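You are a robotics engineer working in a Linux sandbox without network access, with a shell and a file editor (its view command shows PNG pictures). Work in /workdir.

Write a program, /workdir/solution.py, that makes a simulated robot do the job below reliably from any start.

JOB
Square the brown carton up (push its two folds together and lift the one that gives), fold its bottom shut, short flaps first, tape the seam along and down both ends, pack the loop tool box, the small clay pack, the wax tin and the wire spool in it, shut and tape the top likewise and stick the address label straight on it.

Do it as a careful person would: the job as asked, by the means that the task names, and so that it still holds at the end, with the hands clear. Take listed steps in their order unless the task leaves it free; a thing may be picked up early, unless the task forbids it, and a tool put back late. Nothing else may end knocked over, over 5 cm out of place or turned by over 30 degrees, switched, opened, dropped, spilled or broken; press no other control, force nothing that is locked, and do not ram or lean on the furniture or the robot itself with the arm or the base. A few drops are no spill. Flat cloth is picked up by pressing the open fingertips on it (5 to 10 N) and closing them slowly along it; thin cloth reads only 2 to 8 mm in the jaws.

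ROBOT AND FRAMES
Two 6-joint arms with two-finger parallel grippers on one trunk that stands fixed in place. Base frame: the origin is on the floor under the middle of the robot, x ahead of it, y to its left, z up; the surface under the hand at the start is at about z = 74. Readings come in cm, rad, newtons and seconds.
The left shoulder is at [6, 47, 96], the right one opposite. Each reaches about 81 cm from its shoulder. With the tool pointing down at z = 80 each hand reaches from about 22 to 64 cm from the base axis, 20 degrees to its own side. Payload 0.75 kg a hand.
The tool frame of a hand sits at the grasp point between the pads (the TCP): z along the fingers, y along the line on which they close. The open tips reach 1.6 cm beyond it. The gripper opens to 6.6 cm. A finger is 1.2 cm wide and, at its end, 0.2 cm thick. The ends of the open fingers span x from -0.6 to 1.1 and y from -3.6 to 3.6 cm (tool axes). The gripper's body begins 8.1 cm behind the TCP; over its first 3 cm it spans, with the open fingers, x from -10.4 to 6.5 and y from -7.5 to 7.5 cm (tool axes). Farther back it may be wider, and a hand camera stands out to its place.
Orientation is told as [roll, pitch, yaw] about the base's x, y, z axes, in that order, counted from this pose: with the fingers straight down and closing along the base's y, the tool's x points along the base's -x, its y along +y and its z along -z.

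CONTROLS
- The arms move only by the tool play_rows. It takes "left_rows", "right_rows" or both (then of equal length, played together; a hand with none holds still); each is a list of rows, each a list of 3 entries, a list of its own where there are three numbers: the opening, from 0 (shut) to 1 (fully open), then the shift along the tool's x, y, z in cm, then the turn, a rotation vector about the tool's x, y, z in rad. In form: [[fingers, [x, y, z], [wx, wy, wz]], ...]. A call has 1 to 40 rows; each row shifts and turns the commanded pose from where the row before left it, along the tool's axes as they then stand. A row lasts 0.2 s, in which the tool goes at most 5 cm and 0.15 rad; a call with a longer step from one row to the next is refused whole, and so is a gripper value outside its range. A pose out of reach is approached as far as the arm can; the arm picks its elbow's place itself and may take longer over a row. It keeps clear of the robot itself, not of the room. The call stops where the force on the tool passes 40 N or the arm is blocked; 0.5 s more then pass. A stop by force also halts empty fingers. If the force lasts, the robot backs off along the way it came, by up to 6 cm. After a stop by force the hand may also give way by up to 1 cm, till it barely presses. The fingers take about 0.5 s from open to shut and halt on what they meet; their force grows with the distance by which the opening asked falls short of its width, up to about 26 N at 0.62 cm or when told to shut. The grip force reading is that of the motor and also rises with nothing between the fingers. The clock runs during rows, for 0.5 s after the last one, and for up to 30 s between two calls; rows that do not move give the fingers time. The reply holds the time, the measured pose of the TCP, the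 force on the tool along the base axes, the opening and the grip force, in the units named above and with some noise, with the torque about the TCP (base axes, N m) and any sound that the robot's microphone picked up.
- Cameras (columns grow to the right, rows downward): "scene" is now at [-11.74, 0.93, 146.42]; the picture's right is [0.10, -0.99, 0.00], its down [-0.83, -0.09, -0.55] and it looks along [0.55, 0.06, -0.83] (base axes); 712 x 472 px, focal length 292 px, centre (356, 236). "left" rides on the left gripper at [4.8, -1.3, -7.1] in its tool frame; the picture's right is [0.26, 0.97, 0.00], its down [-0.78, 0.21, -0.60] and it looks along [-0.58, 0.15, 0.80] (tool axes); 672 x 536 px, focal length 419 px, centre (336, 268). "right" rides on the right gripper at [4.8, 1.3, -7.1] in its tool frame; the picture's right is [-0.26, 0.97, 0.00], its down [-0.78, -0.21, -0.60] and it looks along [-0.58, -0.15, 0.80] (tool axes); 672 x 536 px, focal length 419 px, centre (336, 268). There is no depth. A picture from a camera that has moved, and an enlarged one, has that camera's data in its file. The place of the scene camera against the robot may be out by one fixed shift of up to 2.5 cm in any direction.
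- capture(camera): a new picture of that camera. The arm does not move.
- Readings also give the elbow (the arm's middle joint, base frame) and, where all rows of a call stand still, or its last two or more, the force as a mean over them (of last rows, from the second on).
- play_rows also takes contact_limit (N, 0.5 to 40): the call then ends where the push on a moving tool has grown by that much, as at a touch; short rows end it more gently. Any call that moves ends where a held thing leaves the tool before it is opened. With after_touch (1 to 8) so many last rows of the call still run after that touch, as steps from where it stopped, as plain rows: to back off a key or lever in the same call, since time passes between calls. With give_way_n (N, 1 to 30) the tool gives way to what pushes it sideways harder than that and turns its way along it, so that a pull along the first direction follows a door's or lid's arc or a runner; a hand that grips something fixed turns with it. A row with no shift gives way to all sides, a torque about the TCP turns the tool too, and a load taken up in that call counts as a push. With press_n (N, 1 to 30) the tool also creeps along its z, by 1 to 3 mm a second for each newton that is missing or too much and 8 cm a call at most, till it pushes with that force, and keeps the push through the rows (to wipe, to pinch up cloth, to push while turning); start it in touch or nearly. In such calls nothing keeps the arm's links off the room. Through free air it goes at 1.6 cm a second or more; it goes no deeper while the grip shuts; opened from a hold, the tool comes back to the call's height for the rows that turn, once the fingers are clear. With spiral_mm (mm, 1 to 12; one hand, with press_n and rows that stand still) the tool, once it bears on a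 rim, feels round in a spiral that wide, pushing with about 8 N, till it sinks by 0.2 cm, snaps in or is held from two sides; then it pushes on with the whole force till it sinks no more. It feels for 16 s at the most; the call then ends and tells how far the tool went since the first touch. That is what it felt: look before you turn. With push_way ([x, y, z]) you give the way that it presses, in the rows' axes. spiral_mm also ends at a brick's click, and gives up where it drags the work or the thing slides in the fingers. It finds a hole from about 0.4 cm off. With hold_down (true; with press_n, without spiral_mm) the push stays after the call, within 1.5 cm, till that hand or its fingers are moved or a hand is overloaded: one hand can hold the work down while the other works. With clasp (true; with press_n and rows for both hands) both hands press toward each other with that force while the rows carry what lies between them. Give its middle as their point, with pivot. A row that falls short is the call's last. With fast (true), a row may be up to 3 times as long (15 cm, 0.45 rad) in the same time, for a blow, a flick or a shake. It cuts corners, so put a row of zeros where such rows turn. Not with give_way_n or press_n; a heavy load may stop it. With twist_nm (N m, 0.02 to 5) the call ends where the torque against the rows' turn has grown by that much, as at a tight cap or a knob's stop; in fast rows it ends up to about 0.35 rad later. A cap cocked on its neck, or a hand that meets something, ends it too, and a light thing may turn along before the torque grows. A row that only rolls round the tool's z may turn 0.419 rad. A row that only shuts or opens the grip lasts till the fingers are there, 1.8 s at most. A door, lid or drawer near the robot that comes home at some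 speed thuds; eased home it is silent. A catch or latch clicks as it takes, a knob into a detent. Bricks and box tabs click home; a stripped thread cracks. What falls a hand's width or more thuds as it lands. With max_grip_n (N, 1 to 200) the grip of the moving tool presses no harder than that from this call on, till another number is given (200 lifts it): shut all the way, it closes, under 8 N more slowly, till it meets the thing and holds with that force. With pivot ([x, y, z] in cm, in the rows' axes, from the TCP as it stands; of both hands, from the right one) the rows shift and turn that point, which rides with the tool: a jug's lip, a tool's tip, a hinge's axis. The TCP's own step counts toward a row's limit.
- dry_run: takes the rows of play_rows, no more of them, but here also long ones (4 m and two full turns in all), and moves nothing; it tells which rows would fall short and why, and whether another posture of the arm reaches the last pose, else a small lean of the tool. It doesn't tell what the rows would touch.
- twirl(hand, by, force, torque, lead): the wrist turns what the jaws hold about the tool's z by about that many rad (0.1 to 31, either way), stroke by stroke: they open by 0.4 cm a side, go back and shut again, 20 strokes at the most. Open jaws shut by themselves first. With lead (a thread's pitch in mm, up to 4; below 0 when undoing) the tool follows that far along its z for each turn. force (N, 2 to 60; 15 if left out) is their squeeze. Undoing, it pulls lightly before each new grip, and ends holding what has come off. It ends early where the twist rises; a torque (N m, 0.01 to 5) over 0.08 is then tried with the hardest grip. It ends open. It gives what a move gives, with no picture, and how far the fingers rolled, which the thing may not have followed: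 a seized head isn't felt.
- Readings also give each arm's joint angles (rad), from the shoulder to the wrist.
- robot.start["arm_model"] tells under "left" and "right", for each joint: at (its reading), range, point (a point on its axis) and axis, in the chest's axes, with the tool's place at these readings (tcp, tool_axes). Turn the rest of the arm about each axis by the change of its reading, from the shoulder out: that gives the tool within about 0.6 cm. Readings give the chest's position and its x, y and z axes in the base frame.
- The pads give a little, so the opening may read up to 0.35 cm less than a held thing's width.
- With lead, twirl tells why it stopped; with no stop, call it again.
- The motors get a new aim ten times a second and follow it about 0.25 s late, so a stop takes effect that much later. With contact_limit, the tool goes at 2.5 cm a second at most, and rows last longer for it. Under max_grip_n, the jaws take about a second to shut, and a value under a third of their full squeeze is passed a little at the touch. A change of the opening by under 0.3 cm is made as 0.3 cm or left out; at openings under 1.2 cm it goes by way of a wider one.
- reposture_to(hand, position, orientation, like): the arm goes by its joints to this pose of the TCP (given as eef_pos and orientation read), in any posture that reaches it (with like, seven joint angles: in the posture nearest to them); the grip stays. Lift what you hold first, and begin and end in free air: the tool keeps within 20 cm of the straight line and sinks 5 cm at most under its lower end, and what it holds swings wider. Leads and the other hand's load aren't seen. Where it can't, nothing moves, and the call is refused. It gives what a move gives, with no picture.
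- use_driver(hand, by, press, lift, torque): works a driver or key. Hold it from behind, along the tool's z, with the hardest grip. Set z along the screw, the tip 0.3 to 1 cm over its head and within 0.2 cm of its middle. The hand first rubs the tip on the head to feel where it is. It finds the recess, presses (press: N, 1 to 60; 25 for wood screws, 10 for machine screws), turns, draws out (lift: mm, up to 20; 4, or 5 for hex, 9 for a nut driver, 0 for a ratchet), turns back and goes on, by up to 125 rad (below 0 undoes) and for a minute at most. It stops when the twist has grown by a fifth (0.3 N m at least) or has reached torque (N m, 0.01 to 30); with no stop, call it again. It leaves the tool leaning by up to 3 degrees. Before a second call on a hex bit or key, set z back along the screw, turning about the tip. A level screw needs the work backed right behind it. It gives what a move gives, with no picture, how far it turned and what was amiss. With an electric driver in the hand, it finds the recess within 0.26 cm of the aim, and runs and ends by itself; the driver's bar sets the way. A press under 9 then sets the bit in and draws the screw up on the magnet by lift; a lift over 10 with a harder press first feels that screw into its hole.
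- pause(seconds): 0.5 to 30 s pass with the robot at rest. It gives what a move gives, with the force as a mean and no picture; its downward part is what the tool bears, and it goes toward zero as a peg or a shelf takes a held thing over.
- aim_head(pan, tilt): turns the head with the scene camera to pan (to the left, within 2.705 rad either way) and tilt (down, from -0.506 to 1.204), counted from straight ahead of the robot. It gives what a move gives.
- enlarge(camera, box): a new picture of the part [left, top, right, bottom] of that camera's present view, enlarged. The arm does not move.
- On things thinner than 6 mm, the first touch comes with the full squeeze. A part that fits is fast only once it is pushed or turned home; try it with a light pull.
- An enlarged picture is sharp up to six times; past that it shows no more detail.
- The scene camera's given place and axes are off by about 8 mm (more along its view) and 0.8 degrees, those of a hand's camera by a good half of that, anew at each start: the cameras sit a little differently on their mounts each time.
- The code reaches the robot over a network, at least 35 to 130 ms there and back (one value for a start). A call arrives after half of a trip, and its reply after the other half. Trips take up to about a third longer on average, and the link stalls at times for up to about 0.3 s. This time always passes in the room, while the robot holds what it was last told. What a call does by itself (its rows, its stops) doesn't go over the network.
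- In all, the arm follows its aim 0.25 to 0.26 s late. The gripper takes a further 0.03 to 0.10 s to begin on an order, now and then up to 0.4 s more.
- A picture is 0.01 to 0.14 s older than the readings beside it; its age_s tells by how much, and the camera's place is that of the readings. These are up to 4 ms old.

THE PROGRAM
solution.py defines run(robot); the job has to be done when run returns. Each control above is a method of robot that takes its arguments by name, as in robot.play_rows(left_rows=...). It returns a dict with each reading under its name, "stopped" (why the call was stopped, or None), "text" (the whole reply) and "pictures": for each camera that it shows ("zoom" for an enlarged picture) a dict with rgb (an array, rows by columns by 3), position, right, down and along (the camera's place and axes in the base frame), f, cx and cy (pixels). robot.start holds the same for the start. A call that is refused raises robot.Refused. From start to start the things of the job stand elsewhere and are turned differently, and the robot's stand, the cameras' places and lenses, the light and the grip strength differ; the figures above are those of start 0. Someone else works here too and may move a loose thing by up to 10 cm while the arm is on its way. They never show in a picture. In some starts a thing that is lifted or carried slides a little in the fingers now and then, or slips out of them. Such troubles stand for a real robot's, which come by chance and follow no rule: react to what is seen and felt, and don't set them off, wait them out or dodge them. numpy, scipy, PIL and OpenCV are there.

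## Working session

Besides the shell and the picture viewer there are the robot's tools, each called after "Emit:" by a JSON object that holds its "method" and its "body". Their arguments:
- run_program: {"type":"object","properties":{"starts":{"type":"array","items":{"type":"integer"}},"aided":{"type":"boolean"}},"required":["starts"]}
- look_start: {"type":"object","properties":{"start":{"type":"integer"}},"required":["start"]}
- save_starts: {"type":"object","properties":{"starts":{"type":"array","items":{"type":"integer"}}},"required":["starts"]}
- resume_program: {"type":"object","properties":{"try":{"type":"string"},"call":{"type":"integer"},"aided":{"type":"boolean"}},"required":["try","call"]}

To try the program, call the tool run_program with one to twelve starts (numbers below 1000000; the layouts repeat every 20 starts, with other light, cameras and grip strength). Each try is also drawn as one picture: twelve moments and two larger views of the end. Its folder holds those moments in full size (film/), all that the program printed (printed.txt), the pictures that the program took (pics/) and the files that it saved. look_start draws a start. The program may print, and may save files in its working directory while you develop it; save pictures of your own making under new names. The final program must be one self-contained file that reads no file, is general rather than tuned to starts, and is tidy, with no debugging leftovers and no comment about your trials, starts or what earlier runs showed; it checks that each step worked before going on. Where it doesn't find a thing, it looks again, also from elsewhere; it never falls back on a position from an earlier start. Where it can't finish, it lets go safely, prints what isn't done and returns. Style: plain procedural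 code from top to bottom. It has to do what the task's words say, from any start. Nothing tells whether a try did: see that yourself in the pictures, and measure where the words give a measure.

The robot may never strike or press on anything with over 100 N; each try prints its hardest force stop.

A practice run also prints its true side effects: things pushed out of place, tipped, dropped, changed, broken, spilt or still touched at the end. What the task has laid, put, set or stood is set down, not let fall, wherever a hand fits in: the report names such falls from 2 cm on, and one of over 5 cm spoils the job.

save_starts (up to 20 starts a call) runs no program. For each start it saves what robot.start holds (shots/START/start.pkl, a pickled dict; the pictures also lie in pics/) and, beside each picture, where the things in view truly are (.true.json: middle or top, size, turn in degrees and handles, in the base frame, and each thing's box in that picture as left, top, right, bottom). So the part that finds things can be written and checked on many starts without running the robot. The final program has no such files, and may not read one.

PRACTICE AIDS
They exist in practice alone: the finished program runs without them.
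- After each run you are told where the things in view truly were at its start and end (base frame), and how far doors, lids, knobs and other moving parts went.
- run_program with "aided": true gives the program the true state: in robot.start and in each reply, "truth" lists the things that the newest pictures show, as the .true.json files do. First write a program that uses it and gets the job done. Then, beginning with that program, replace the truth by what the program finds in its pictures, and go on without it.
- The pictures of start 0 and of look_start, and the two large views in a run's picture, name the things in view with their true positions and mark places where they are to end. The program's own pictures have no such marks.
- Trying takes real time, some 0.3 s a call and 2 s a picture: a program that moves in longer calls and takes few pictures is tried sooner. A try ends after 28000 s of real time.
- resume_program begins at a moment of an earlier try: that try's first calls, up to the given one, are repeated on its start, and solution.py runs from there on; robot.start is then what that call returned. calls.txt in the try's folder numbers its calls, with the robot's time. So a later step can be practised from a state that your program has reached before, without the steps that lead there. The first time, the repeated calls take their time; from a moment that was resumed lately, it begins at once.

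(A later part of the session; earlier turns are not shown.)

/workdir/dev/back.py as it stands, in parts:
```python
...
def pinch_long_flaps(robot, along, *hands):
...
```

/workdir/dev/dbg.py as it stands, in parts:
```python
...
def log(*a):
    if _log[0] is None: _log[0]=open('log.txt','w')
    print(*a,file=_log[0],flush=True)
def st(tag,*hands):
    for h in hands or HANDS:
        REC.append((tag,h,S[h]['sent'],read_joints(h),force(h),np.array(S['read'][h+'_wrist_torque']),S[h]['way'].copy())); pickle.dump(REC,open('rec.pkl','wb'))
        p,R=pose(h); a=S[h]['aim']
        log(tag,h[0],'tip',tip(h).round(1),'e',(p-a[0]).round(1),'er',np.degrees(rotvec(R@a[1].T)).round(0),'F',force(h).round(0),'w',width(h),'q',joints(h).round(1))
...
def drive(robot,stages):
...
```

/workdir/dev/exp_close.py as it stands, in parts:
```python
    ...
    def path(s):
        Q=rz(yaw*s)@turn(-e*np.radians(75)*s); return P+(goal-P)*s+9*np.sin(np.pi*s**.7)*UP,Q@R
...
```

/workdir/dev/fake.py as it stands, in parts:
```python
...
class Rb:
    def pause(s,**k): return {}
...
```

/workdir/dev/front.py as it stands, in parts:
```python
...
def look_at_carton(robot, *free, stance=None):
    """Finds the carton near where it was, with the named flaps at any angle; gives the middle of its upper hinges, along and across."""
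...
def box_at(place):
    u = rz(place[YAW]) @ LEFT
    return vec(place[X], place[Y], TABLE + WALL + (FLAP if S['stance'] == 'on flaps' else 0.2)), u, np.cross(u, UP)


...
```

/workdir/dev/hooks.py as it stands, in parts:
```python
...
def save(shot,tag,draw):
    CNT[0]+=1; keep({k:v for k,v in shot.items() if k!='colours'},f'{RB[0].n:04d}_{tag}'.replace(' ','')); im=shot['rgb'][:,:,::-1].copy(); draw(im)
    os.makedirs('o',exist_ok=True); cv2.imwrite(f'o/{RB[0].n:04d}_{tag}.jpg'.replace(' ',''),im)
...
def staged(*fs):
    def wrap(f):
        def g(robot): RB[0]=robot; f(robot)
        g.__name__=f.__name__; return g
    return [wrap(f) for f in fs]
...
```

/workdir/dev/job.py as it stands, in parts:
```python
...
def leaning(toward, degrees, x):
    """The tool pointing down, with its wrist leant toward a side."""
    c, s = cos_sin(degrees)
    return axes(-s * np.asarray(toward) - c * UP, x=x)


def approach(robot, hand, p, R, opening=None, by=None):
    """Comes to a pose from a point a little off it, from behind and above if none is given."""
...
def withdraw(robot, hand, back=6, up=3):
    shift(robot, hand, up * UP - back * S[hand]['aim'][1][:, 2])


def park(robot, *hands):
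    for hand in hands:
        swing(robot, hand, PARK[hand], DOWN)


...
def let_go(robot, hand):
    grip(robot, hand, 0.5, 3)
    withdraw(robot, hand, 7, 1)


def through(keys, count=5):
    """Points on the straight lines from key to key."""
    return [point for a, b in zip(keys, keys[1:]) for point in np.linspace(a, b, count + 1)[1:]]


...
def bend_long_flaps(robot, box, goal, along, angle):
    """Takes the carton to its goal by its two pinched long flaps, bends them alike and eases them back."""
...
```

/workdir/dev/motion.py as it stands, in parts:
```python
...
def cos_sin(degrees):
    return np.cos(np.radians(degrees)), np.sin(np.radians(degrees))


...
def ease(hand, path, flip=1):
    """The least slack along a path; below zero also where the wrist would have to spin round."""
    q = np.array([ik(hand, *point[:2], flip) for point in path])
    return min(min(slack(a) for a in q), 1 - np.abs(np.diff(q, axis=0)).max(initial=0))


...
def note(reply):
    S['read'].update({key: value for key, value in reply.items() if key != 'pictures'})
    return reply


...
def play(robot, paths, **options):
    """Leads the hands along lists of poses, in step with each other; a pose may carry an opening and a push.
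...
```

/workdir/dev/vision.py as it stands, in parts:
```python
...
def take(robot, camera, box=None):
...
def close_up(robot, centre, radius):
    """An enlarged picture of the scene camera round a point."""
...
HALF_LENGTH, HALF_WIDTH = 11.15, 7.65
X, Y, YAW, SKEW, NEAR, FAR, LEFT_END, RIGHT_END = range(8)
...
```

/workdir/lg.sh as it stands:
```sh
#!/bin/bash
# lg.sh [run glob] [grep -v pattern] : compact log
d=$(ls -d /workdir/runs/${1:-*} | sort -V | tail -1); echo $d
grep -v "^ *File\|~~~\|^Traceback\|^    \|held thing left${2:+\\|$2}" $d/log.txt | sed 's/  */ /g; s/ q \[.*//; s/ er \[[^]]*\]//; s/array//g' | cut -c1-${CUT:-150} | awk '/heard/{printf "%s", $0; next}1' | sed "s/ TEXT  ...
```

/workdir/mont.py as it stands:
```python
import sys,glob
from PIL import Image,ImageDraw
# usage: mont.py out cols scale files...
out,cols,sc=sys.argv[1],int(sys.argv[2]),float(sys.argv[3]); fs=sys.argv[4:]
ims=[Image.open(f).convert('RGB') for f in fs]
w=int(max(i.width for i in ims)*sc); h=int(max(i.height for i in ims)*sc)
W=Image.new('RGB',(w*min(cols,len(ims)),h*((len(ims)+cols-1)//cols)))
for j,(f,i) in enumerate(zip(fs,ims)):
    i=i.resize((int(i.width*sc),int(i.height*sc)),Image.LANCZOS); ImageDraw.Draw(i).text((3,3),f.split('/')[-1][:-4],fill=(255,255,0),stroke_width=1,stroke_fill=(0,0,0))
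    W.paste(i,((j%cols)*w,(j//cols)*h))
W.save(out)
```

```bash
cd /workdir; for d in runs/102_*; do echo $d $(grep "^== done" $d/log.txt | tail -1) $(grep -c "force on the tool" $d/log.txt) $(tail -2 $d/log.txt | cut -c1-100); done
```

```text
runs/102_start0 == done tape call 306 t 681.6 4 motion.Failure: the carton is not as it should be
runs/102_start10 == done tape2 call 601 t 1323.7 2 motion.Failure: the carton is not as it should be
runs/102_start3 == done turn_over call 316 t 740.7 0 motion.Failure: the wax tin was not found
runs/102_start6 == done shorts2 call 507 t 1123.8 0 motion.Failure: the long flaps would not shut
```

```bash
cd /workdir && ./lg.sh 102_start6 | sed -n '/done pack/,$p' | head -42; ./lg.sh 102_start10 | sed -n '/done shorts2/,$p' | head -60
```

```text
== done pack call 475 t 1032.6
[477] carton [ 33.6 -8. 17.2 1.3 -20.5 -21. -1.5 -1. ] 0.61 0.80 rt-1
width 0.24
[487] 2 r tip [ 32.2 -20.3 87.2] e [ 0.2 -0.7 0.2] F [-4. -9. 1.] w 6.54
[488] 4 r tip [ 31.4 -17.8 82.5] e [0. 0.1 0.8] F [-2. -0. 5.] w 6.6
[489] 6 r tip [ 31.9 -18.4 81.9] e [0.1 0.5 1.8] F [-6. -2. 34.] w 4.51
[490] 7 r tip [ 32.1 -19.5 81.8] e [ 0.2 -0.1 1.4] F [-5. -5. 14.] w 2.04
[494] carton [ 32.6 -7.6 22.6 1.1 -20.5 -21. -1.5 150. ] 0.55 0.77 rt143 rb90 bt-18 bb90 fb90 ft-21 lb90
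[498] 2 l tip [25.6 1.1 86.8] e [ 0.1 0.1 -0.2] F [-4. 10. 0.] w 6.49
[499] 4 l tip [26.5 -1.2 82.4] e [ 0.3 -0.5 0.6] F [-1. 5. 2.] w 6.6
[500] 6 l tip [26. 0.1 80.4] e [ 0.2 -0.3 0.3] F [ 3. -7. 2.] w 4.23
[502] 7 l tip [25.5 1.1 80.1] e [-0.1 0.2 -0.4] F [ 1. 1. -5.] w 1.21
[507] carton [ 32.6 -7.6 22.6 1.5 -16.5 -21. 101. 87.5] 0.64 0.85 
== done shorts2 call 507 t 1123.8
[510] carton [ 32.6 -7.6 22.6 1.5 -16.5 -21. 101. 87. ] 0.64 0.85 
width 0.24
width 0.26
[522] bent l tip [27.6 -5.3 87.1] e [-0.5 -0.5 0.4] F [-8. 8. 4.] w 0.29
[522] bent r tip [ 39.2 -16.5 86.8] e [ 0.3 -0.5 0.1] F [ 5. -0. 4.] w 0.27
[531] carton [ 33.2 -10.5 10.1 1.1 23. 21.5 101. 87. ] 0.65 0.90 
[538] pressed l tip [ 30.8 -11.2 84.8] e [-0. -0.2 0.5] F [-0. -3. 8.] w 0.82
[538] pressed r tip [ 36. -10.3 84.5] e [ 0.4 -0.2 0.3] F [ 4. -2. 9.] w 0.83
 [544] thud, thud[545] carton [ 49.8 -30.8 8.4 2.6 59. 40. 101. 87. ] 0.41 0.95 rt88 bt50 rb90
[546] carton [ 49.8 -31.3 9.9 4.9 62. 37. 101. 87. ] 0.44 0.95 rt88 bt50 rb90
[547] carton [ 49.5 -30.9 8.4 5.2 68. 38. 101. 87. ] 0.37 0.95 rt88 bt50 rb90
[548] carton [ 49.6 -30.9 8.6 5.2 58.5 38. 101. 87. ] 0.44 0.95 rt88 bt50 rb90
 [556] TEXT ['left hand out of reach, approached as far as the arm can: row 1 (row 1: joint 2 at its end (1 is at the shoulder); short by 0.5 cm and 0
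[558] pressed l tip [ 36.4 -20.3 88.6] e [-0. 0.1 -0.3] F [ 0. -1. 1.] w 0.88
[558] pressed r tip [ 56.7 -30.1 89.4] e [0. 0. 0.] F [-1. 0. 1.] w 0.88
[565] carton [ 44.7 -31.2 -8.9 2.1 26.5 39. 101. 87. ] 0.42 0.96 rt88 bt51 rb90 ft42
[566] carton [ 44.7 -31.2 -8.7 2.1 26. 39. 101. 87. ] 0.42 0.96 rt88 bt51 rb90 ft42
 [574] TEXT ['left hand out of reach, approached as far as the arm can: row 22 (row 22: joint 2 at its end (1 is at the shoulder); short by 0.4 cm and
[576] pressed l tip [ 35.7 -18.4 80.1] e [0. 0. 0.] F [ 1. -2. 1.] w 0.88
[576] pressed r tip [ 48.5 -31.1 87.3] e [0. 0. 0.] F [-1. -2. 12.] w 0.75
[583] carton [ 40.9 -31.9 -18.6 3.8 25. 73. 101. 87. ] 0.52 0.92 rt88 ft52 bt51 rb90
motion.Failure: the long flaps would not shut

== done shorts2 call 502 t 1107.0
[505] carton [ 32.3 -8.2 12.5 1.1 -20.5 -30. 93.5 87. ] 0.68 0.86 
width 0.26
width 0.26
[515] bent l tip [27.9 -5.1 87.2] e [-0.3 -0.3 0.5] F [-8. 7. 3.] w 0.32
[515] bent r tip [ 39.1 -16.1 86.9] e [ 0.2 -0.2 0.2] F [4. 3. 6.] w 0.27
[524] carton [ 33.5 -10.6 10.6 1.7 24. 21. 93.5 87. ] 0.64 0.92 
[531] pressed l tip [ 31.1 -11.3 84.5] e [-0.1 -0.2 0.2] F [-0. -1. 7.] w 0.58
[531] pressed r tip [ 35.9 -10.2 84.7] e [0.1 0. 0.5] F [ 0. -2. 7.] w 0.82
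[538] carton [ 33.6 -10.6 10.6 2.1 52.5 50. 93.5 87. ] 0.68 0.95 
[544] held l tip [32.4 -4.8 84.3] e [-0.1 -0. -0.1] F [ 2. -5. 14.] w 4.3
[545] carton [ 33.6 -10.5 11.4 1.1 90. 90. 90. 90. ] 0.56 0.90 lt94 lw89 ft90 bt90 lb90 fb90 bb90 rt91
== done longs2 call 545 t 1216.0
[548] gun 0.65 [ 36.6 -44.3 6. ] None
[551] gun 0.67 [ 36.7 -44.2 6.8] None
width 2.19
 [565] rip, rip [567] rip [568] rip [571] STOP stopped in row 3 (right hand): the arm was blocked; the commanded pose is now the measured one
 [589] snap [590] rip, snap[600] carton [30.1 8. 12.1 1.1 90.5 88.5 90. 90. ] 0.48 0.99 
[601] carton [30.1 8.2 11.8 2.4 92.5 94.5 90. 90. ] 0.66 0.99 
== done tape2 call 601 t 1323.7
[602] carton [30.1 8.2 11.8 2.1 92.5 94.5 90. 90. ] 0.61 0.99 
[603] label 0.94 [56.2 21.4 0. ] ('err', ([-0.6, 0.5]), 1)
[606] label 0.53 [56.2 21.4 0. ] ('err', ([-0.6, 0.5]), 1)
 [609] STOP stopped in row 3 (left hand): the force on the tool passed its limit at 43 N (the readings are from after the stop); the commanded pose is
[609] before l tip [49.2 21.5 88.9] e [0. 0. 0.] F [ 2. -2. -2.] w 2.35
 [611] STOP stopped in row 2 (left hand): the force on the tool passed its limit at 45 N (the readings are from after the stop); the commanded pose is
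[611] at l tip [51.4 21.1 82.9] e [0. 0. 0.] F [-9. 3. 8.] w 2.19
[612] shut l tip [51.5 21. 82.8] e [ 0.1 -0. -0.1] F [-0. 0. -4.] w 0.0
[613] 1 l tip [52.4 21.3 84.1] e [ 0.1 -0.1 0.4] F [-2. 1. -4.] w 0.0
[614] 2 l tip [53. 21.4 86.3] e [ 0.1 -0. 0.4] F [-1. 0. -4.] w 0.0
[615] 3 l tip [53.7 21.4 88.5] e [ 0.2 -0. 0.4] F [-0. 1. -4.] w 0.0
[616] off l tip [53.7 21.4 93.7] e [ 0.3 -0. 0.5] F [ 4. -3. -4.] w 0.0
[627] pinned l tip [26. 11.7 85.2] e [-0.2 0. -0.1] F [ 1. -2. -5.] w 0.0
[627] pinned r tip [28. 3.4 84.1] e [ 0.1 -0.1 -0.2] F [ 1. 4. 10.] w 0.82
[628] out l tip [24.8 18.3 89.9] e [ 0. -0.1 -0.1] F [ 3. -3. -4.] w 1.29
[630] held l tip [32.1 17.3 84.3] e [-0. -0. -0.1] F [ 3. -3. 13.] w 0.59
[631] 0 r tip [27.3 6. 84.2] e [ 0. -0.1 -0.1] F [1. 0. 4.] w 0.82
[632] 4 r tip [26.7 9. 84.2] e [-0. -0.1 -0.1] F [1. 0. 5.] w 0.83
[633] 8 r tip [25.9 12.4 84.5] e [-0.1 -0. 0.2] F [0. 1. 2.] w 0.82
[634] 12 r tip [27.8 2.8 84.2] e [-0.2 0.1 -0.1] F [2. 8. 2.] w 0.82
[635] 16 r tip [25.9 12.4 84.4] e [-0.1 -0.1 0.1] F [-0. -0. 2.] w 4.59
[636] 20 r tip [27.8 2.8 84.1] e [-0.2 0.1 -0.2] F [3. 7. 1.] w 4.59
[637] 24 r tip [28.2 2.7 84.4] e [0.1 0. 0.1] F [ 2. 4. -2.] w 4.59
 [640] rip [642] thud, thud[645] carton [75.7 49.5 5. 7.3 92.5 94.5 90. 90. ] 0.05 0.66 
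[646] carton [73.3 41. 33.5 6.9 92.5 94.5 90. 90. ] 0.18 0.13 
motion.Failure: the carton is not as it should be
```

```bash
cd /workdir && ./lg.sh 102_start0 | sed -n '/done longs/,$p' | head -50; ./lg.sh 102_start3 | tail -12; python3 mont.py v/a.png 6 0.36 $(ls runs/102_start6/o/*.jpg | tail -14 | head -8) $(ls runs/102_start10/o/*.jpg | tail -10) $(ls runs/102_start0/o/*.jpg | tail -8)  $(ls runs/102_start3/o/*.jpg | tail -9 | head -4)
```

```text
== done longs call 253 t 574.6
[256] gun 0.68 [ 39.6 -40.6 4.2] None
width 2.18
 [269] rip, rip [271] rip [272] rip [273] rip [274] rip [275] rip [285] rip [287] rip [288] rip [289] rip [290] rip [296] snap[306] carton [ 35.8 -13.6 24.5 -1.1 27.5 90. 90. 90. ] 0.60 0.99 rb97 fb90
== done tape call 306 t 681.6
 [313] STOP stopped in row 2 (right hand): the force on the tool passed its limit at 48 N (the readings are from after the stop); the commanded pose i
[314] 0 l tip [33.6 -1.9 86.9] e [ 0.1 -0. -0. ] F [-4. 12. 3.] w 0.7
[314] 0 r tip [ 43.9 -22.6 89.5] e [0.9 0.1 2.6] F [ 13. -14. 13.] w 6.58
[315] 45 l tip [29.7 -3.2 90.8] e [-0.3 0.2 -0.8] F [-4. 10. -2.] w 0.7
[315] 45 r tip [ 39.7 -24. 92.3] e [0.2 0.2 0.7] F [ 11. -10. -1.] w 6.55
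 [316] TEXT ["left hand out of reach, approached as far as the arm can: row 10 (row 10: the arm can't take that pose from this posture; short by 0.4 c
[318] 90 l tip [26.7 -4. 85.5] e [ 0. 0. -0.] F [-1. 1. 1.] w 0.7
[318] 90 r tip [ 36.9 -24.9 87.3] e [0. 0. 0.] F [1. 0. 5.] w 6.61
[319] 90 l tip [25.3 -2.1 83.4] e [-0.9 0.6 -1.1] F [ 4. -5. -3.] w 0.7
[319] 90 r tip [ 37.4 -27.5 84.6] e [-0.2 -0. -0.1] F [-4. 1. 3.] w 6.58
 [320] TEXT ["left hand out of reach, approached as far as the arm can: row 3 (row 3: the arm can't take that pose from this posture; short by 2.3 cm 
[325] note on flaps 57.1 98.9
[325] note lying 40.2 94.5
[325] note on bottom 45.9 97.8
[326] carton [ 31.9 -15. 25.4 0. 90. 90. 90. 90. ] 0.58 0.99 rb97 fb90
 [329] TEXT ["left hand out of reach, approached as far as the arm can: row 5 (row 5: the arm can't take that pose from this posture; short by 1.4 cm 
 [333] STOP stopped in row 2 (right hand): the force on the tool passed its limit at 71 N (the readings are from after the stop); the commanded pose i
[334] 0 l tip [28.9 -2.9 87.3] e [-0.5 0.2 0.4] F [-3. 8. -1.] w 0.7
[334] 0 r tip [ 39.6 -23.5 88.6] e [0.4 0.4 1.7] F [ 2. -10. 8.] w 6.58
 [335] TEXT ['left hand out of reach, approached as far as the arm can: row 1 (row 1: joint 6 at its end (1 is at the shoulder); short by 1.8 cm and 0
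[337] 45 l tip [28.8 -2.9 86.9] e [-0. -0. -0.] F [ 0. -0. 2.] w 0.7
[337] 45 r tip [ 39.5 -23.4 88.6] e [0. 0. 0.] F [ 1. -1. 7.] w 6.58
[338] 90 l tip [22.9 -6.2 84.6] e [-0.2 0. -0.1] F [-5. 11. 2.] w 0.7
[338] 90 r tip [ 33.3 -26.9 85.3] e [ 0.3 -0.1 0.6] F [ 2. -12. 15.] w 6.58
[339] 90 l tip [22.2 -4.2 84.5] e [ 0. -0. -0.2] F [ 2. -5. -3.] w 0.7
[339] 90 r tip [ 33.8 -28.7 85.2] e [-0. 0.2 0.6] F [-6. 3. 13.] w 6.58
[344] note on flaps 57.0 95.7
[344] note lying 33.2 93.2
[344] note on bottom 38.3 94.4
[345] carton [ 29.8 -16.2 26.4 0. 90. 90. 90. 90. ] 0.57 0.96 rb96 fb90
 [354] STOP stopped in row 2 (right hand): the force on the tool passed its limit at 49 N (the readings are from after the stop); the commanded pose i
[355] 0 l tip [27.1 -4.8 87.9] e [ 0. -0.3 1. ] F [-11. 24. 4.] w 0.7
[355] 0 r tip [ 37.9 -25.3 88. ] e [ 0.7 -0.3 1.2] F [ 11. -21. 3.] w 6.58
[356] 45 l tip [24.6 -6.1 92.6] e [0.8 0.1 0.9] F [-8. 22. 1.] w 0.7
[356] 45 r tip [ 34.3 -27. 92. ] e [ 0.5 -0.4 0.4] F [ 14. -18. -5.] w 6.58
 [357] STOP stopped in row 11 (right hand): the force on the tool passed its limit at 41 N (the readings are from after the stop); the commanded pose 
[357] 90 l tip [20.9 -8. 88.3] e [0. 0. 0.] F [-0. 1. -1.] w 0.7
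[357] 90 r tip [ 33. -28.7 88.4] e [0. 0. 0.] F [ 1. -0. -2.] w 6.58
[358] 90 l tip [20.1 -6.2 86.3] e [ 0.3 -0.5 1.6] F [ 2. -6. -3.] w 0.7
[358] 90 r tip [ 32.3 -29.9 85.7] e [0.4 0.1 1. ] F [-5. 1. 5.] w 6.58
[362] note on flaps 33.9 99.1
[362] note lying 34.5 99.3
[362] note on bottom 30.2 98.4
[363] carton [ 29.1 -19.4 27.9 -11.6 90. 90. 90. 90. ] 0.28 0.98 rb96 bb90 fb90
[364] carton [ 28.7 -19.1 27.1 -10.7 90. 90. 90. 90. ] 0.32 0.98 bb90 fb90
packed wire spool [36.2, -6.3, 78.8]
[416] carton [ 33.4 -7.5 17.8 2.4 -22. -24.5 0. -2. ] 0.60 0.80 rt-2
[417] wax tin 0.53 [ 47.5 9.6 -80. ] ('err', ([-0.3, -0.2]), 2)
[418] wax tin 0.53 [ 47.5 9.6 -80. ] ('err', ([-0.3, -0.2]), 2)
[419] wax tin 0.24 [ 47.5 9.6 -80. ] ('err', ([-0.3, -0.2]), 2)
[420] wax tin 0.36 [ 47.5 9.6 -80. ] ('err', ([-0.3, -0.2]), 2)
[423] wax tin 0.53 [ 47.5 9.6 -80. ] ('err', ([-0.3, -0.2]), 2)
[424] wax tin 0.53 [ 47.5 9.6 -80. ] ('err', ([-0.3, -0.2]), 2)
[425] wax tin 0.24 [ 47.5 9.6 -80. ] ('err', ([-0.3, -0.2]), 2)
[426] wax tin 0.36 [ 47.5 9.6 -80. ] ('err', ([-0.3, -0.2]), 2)
motion.Failure: the wax tin was not found
```

View /workdir/v/a.png

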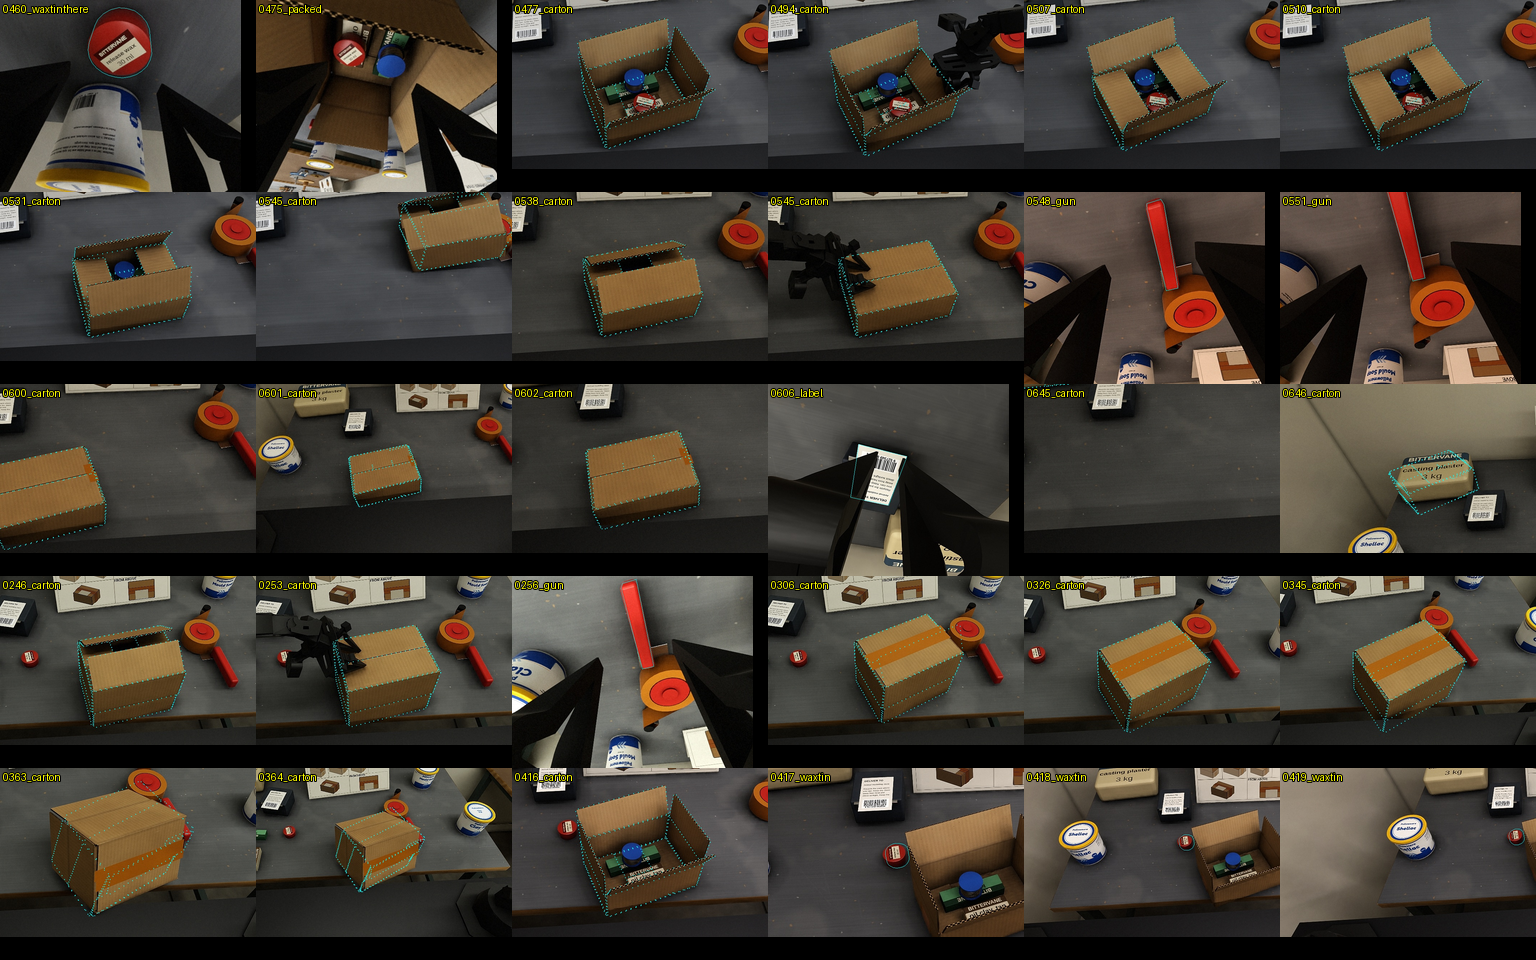

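```bash
cd /workdir
cat > solution.py <<'E'
import sys; sys.path.insert(0,'/workdir/dev')
from hooks import *
def press2(robot, box, F, mode):
    c, u, w = box
    def arc(hand, angle, push):
        k, (cos, sin) = SIDE[hand], cos_sin(angle)
        r = np.interp(angle, [0, 90], [6.2, 5.2])
        point = c - k * (HALF_WIDTH - r * sin + cos) * w + (r * cos + 0.6 * sin) * UP
        R = leaning(k * u, 40, -k*u) if mode=='A' else leaning(k * rz(11) @ u, mode - 5 * k, -w)
        return *at(point, R), AJAR, push * (k * cos * w - sin * UP)
    keys=through([(8, 0), (45, 3), (70, 4.5), (92, 5),(92,F)], 8)
    log(mode,[round(ease(h,[arc(h,*k) for k in keys]),2) for h in HANDS])
    for hand in HANDS: approach(robot, hand, *arc(hand, 8, 0)[:3], 6 * UP - 3 * SIDE[hand] * w)
    play(robot, {hand: [arc(hand, *key) for key in keys] for hand in HANDS})
    st('pressed'); note(robot.pause(seconds=6))
    save(take(robot,'right'),'p',lambda im:0); save(close_up(robot,c,14),'p',lambda im:0)
    play(robot, {hand: [arc(hand, *key) for key in through([(92, F), (60, 0), (30, 0)])] for hand in HANDS})
    save(take(robot,'right'),'r',lambda im:0); save(close_up(robot,c,14),'r',lambda im:0)
    for hand in HANDS: withdraw(robot, hand, 5, 4)
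    park(robot,*HANDS)
def longs(robot):
    bend_long_flaps(robot, pinch_long_flaps(robot, 6.5, *HANDS), box_at(S['station']), 6.5, 50)
    for hand in HANDS: let_go(robot, hand)
    park(robot, *HANDS)
    for F,mode in ((5,'A'),(15,'A'),(22,'A'),(15,28),(15,45)):
        press2(robot,look_at_carton(robot, NEAR, FAR),F,mode)
    look_at_carton(robot, NEAR, FAR)
def run(robot): drive(robot,staged(shorts,longs))
E
echo "097_start6 shorts" > resume.txt
```

```text
(no output)
```

Emit:
{"method": "resume_program", "body": {"try": "097_start6", "call": 194, "aided": true}}

```text
start 6: the program ran to its end; ended at 732 s after 129 calls; force stops 0; side effects: none; picture: runs/103_start6/film.png
truly, at the start (base frame, cm): brown carton middle [43.0, -10.7, 74.2], turned -80.0 degrees; loop tool box middle [42.2, 18.3, 75.2], turned 100.0 degrees; brown carton inside top [38.9, -11.4, 81.8], turned -80.0 degrees; small clay pack middle [31.9, 14.1, 75.6], turned -54.0 degrees; wax tin middle [39.5, 36.2, 75.3], turned -137.0 degrees; wire spool middle [30.4, 30.6, 75.7], turned 36.0 degrees; address label middle [55.0, 20.1, 81.5], turned -83.0 degrees; brown carton left bottom flap middle [34.3, -8.7, 74.8], turned to 0.0 degrees (shut 90.0, open 0.0); lid middle [41.0, 47.5, 84.6], turned -90.0 degrees; brown carton front bottom flap middle [34.5, -12.2, 74.2], turned to 0.0 degrees (shut 90.0, open 0.0); brown carton left wall middle [42.4, -7.2, 74.8], turned to 2.0 degrees (shut 90.0, open 0.0); brown carton left top flap middle [50.5, -5.8, 74.8], turned to 0.0 degrees (shut 90.0, open 0.0); brown carton front top flap middle [51.5, -9.2, 74.2], turned to 0.0 degrees (shut 90.0, open 0.0); shellac tub middle [41.0, 47.5, 79.4], turned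 -90.0 degrees; brown carton back bottom flap middle [37.1, -27.0, 75.1], turned to 0.0 degrees (shut 90.0, open 0.0); brown carton back wall middle [45.6, -25.5, 75.1], turned to 178.0 degrees (shut 90.0, open 0.0)
truly, at the end (base frame, cm): brown carton middle [38.9, -11.2, 78.1], turned -78.0 degrees; loop tool box middle [42.2, 18.3, 75.2], turned 100.0 degrees; small clay pack middle [51.9, 32.7, 75.6], turned -1.0 degrees; wax tin middle [39.5, 36.2, 75.3], turned -137.0 degrees; wire spool middle [30.4, 30.6, 75.7], turned 36.0 degrees; address label middle [55.0, 20.1, 81.5], turned -83.0 degrees; lid middle [41.0, 47.5, 84.6], turned -90.0 degrees; lid middle [41.0, -67.0, 84.6], turned -90.0 degrees; shellac tub middle [41.0, 47.5, 79.4], turned -90.0 degrees; clay slip tub middle [41.0, -67.0, 79.4], turned -90.0 degrees; red tape gun middle [43.5, -43.6, 76.9], turned 4.0 degrees; brown carton right top flap middle [39.9, -22.7, 89.3], turned to 0.1 degrees (shut 90.0, open 0.0); brown carton right wall middle [35.2, -23.8, 82.6], turned to 87.7 degrees (shut 90.0, open 0.0)
truly, parts that move: brown carton left bottom flap turns from 90 (shut) to 0 (open) degrees: 0 at the start, 0 to 96 on the way, 92.9 at the end; brown carton front bottom flap turns from 90 (shut) to 0 (open) degrees: 0 at the start, -10.9 to 90.5 on the way, 53.2 at the end; brown carton left wall turns from 90 (shut) to 0 (open) degrees: 2 at the start, 2 to 90.4 on the way, 87.7 at the end; brown carton left top flap turns from 90 (shut) to 0 (open) degrees: 0 at the start, 0 to 0 on the way, 0 at the end; brown carton front top flap turns from 90 (shut) to 0 (open) degrees: 0 at the start, -0.6 to 2.2 on the way, 0.9 at the end; brown carton back bottom flap turns from 90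 (shut) to 0 (open) degrees: 0 at the start, -12.7 to 90.6 on the way, 49.1 at the end; brown carton back wall turns from 90 (shut) to 0 (open) degrees: 178 at the start, 89.6 to 178 on the way, 92.3 at the end; brown carton right wall turns from 90 (shut) to 0 (open) degrees: 87.8 at the start, 87.4 to 90.4 on the way, 87.7 at the end
EXC             ~^^^^^^^
  File "solution.py", line 27, in longs
    look_at_carton(robot, NEAR, FAR)
    ~~~~~~~~~~~~~~^^^^^^^^^^^^^^^^^^
  File "/workdir/dev/front.py", line 303, in look_at_carton
    raise Failure('the carton is not as it should be')
motion.Failure: the carton is not as it should be
```

```bash
cd /workdir && ./lg.sh; python3 mont.py v/a.png 4 0.5 $(ls runs/103*/o/*_[pr].jpg | tail -12)
```

```text
/workdir/runs/103_start6
[197] carton [ 33.4 -9.9 14.8 -2.4 -11. -13. 97.5 100.5] 0.63 0.97 rb99
width 0.24
width 0.26
[209] bent l tip [27.9 -5.1 94.6] e [-0.2 -0.2 0.4] F [-8. 6. 3.] w 0.27
[209] bent r tip [ 39.1 -15.9 94.4] e [0.3 0.1 0.3] F [4. 1. 1.] w 0.31
[218] carton [ 33.4 -10.3 10.8 -1.9 23.5 22. 97.5 100.5] 0.64 0.98 rb99
A [np.float64(0.2), np.float64(0.75)]
pressed l tip [ 30.7 -10.9 91.6] e [-0.4 -0.1 0. ] F [-1. -2. 6.] w 0.87
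pressed r tip [35.9 -9.8 91.8] e [0.1 0.1 0.2] F [3. 1. 7.] w 0.87
[237] carton [ 33.2 -10.5 10.2 -1.9 56. 53. 97.5 100.5] 0.62 0.94 rb99
A [np.float64(0.21), np.float64(0.74)]
pressed l tip [ 30.9 -10.8 91.7] e [0.1 0.1 0. ] F [-1. 2. 14.] w 0.87
pressed r tip [35.9 -9.9 91.8] e [0.3 0.2 0.1] F [ 4. 0. 24.] w 0.88
[257] carton [ 33. -10.6 10.4 -2.4 56.5 53.5 97.5 100.5] 0.62 0.94 rb99
A [np.float64(0.2), np.float64(0.74)]
pressed l tip [ 30.6 -10.9 91.5] e [-0. 0.2 -0.1] F [ 0. 1. 17.] w 0.88
pressed r tip [ 35.7 -10.1 91.7] e [0.3 0.1 0.1] F [ 2. 1. 26.] w 0.88
[278] carton [ 33. -10.8 10.8 -2.4 60. 54. 97.5 100.5] 0.62 0.94 rb99
28 [np.float64(0.33), np.float64(0.71)]
pressed l tip [ 30.9 -11. 91.5] e [ 0.3 0.2 -0.1] F [ 1. 1. 18.] w 0.82
pressed r tip [ 35.7 -10.5 91.8] e [ 0.3 -0.1 0.1] F [ 4. -1. 23.] w 0.73
[300] carton [ 32.9 -10.8 10.4 -2.4 57.5 53.5 97.5 100.5] 0.61 0.93 rb99
45 [np.float64(0.38), np.float64(0.74)]
pressed l tip [ 30.4 -11. 91.6] e [-0.2 0.2 -0. ] F [-0. 2. 17.] w 0.7
pressed r tip [ 35.5 -10.4 91.8] e [ 0.2 -0. 0.2] F [ 1. -2. 19.] w 0.66
[322] carton [ 34.8 -12.3 12.5 1.3 62. 31. 97.5 100.5] 0.28 0.95 rt0
[323] carton [ 34.8 -12.3 12.1 2.6 62.5 31.5 97.5 100.5] 0.33 0.94 rt0
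motion.Failure: the carton is not as it should be
```

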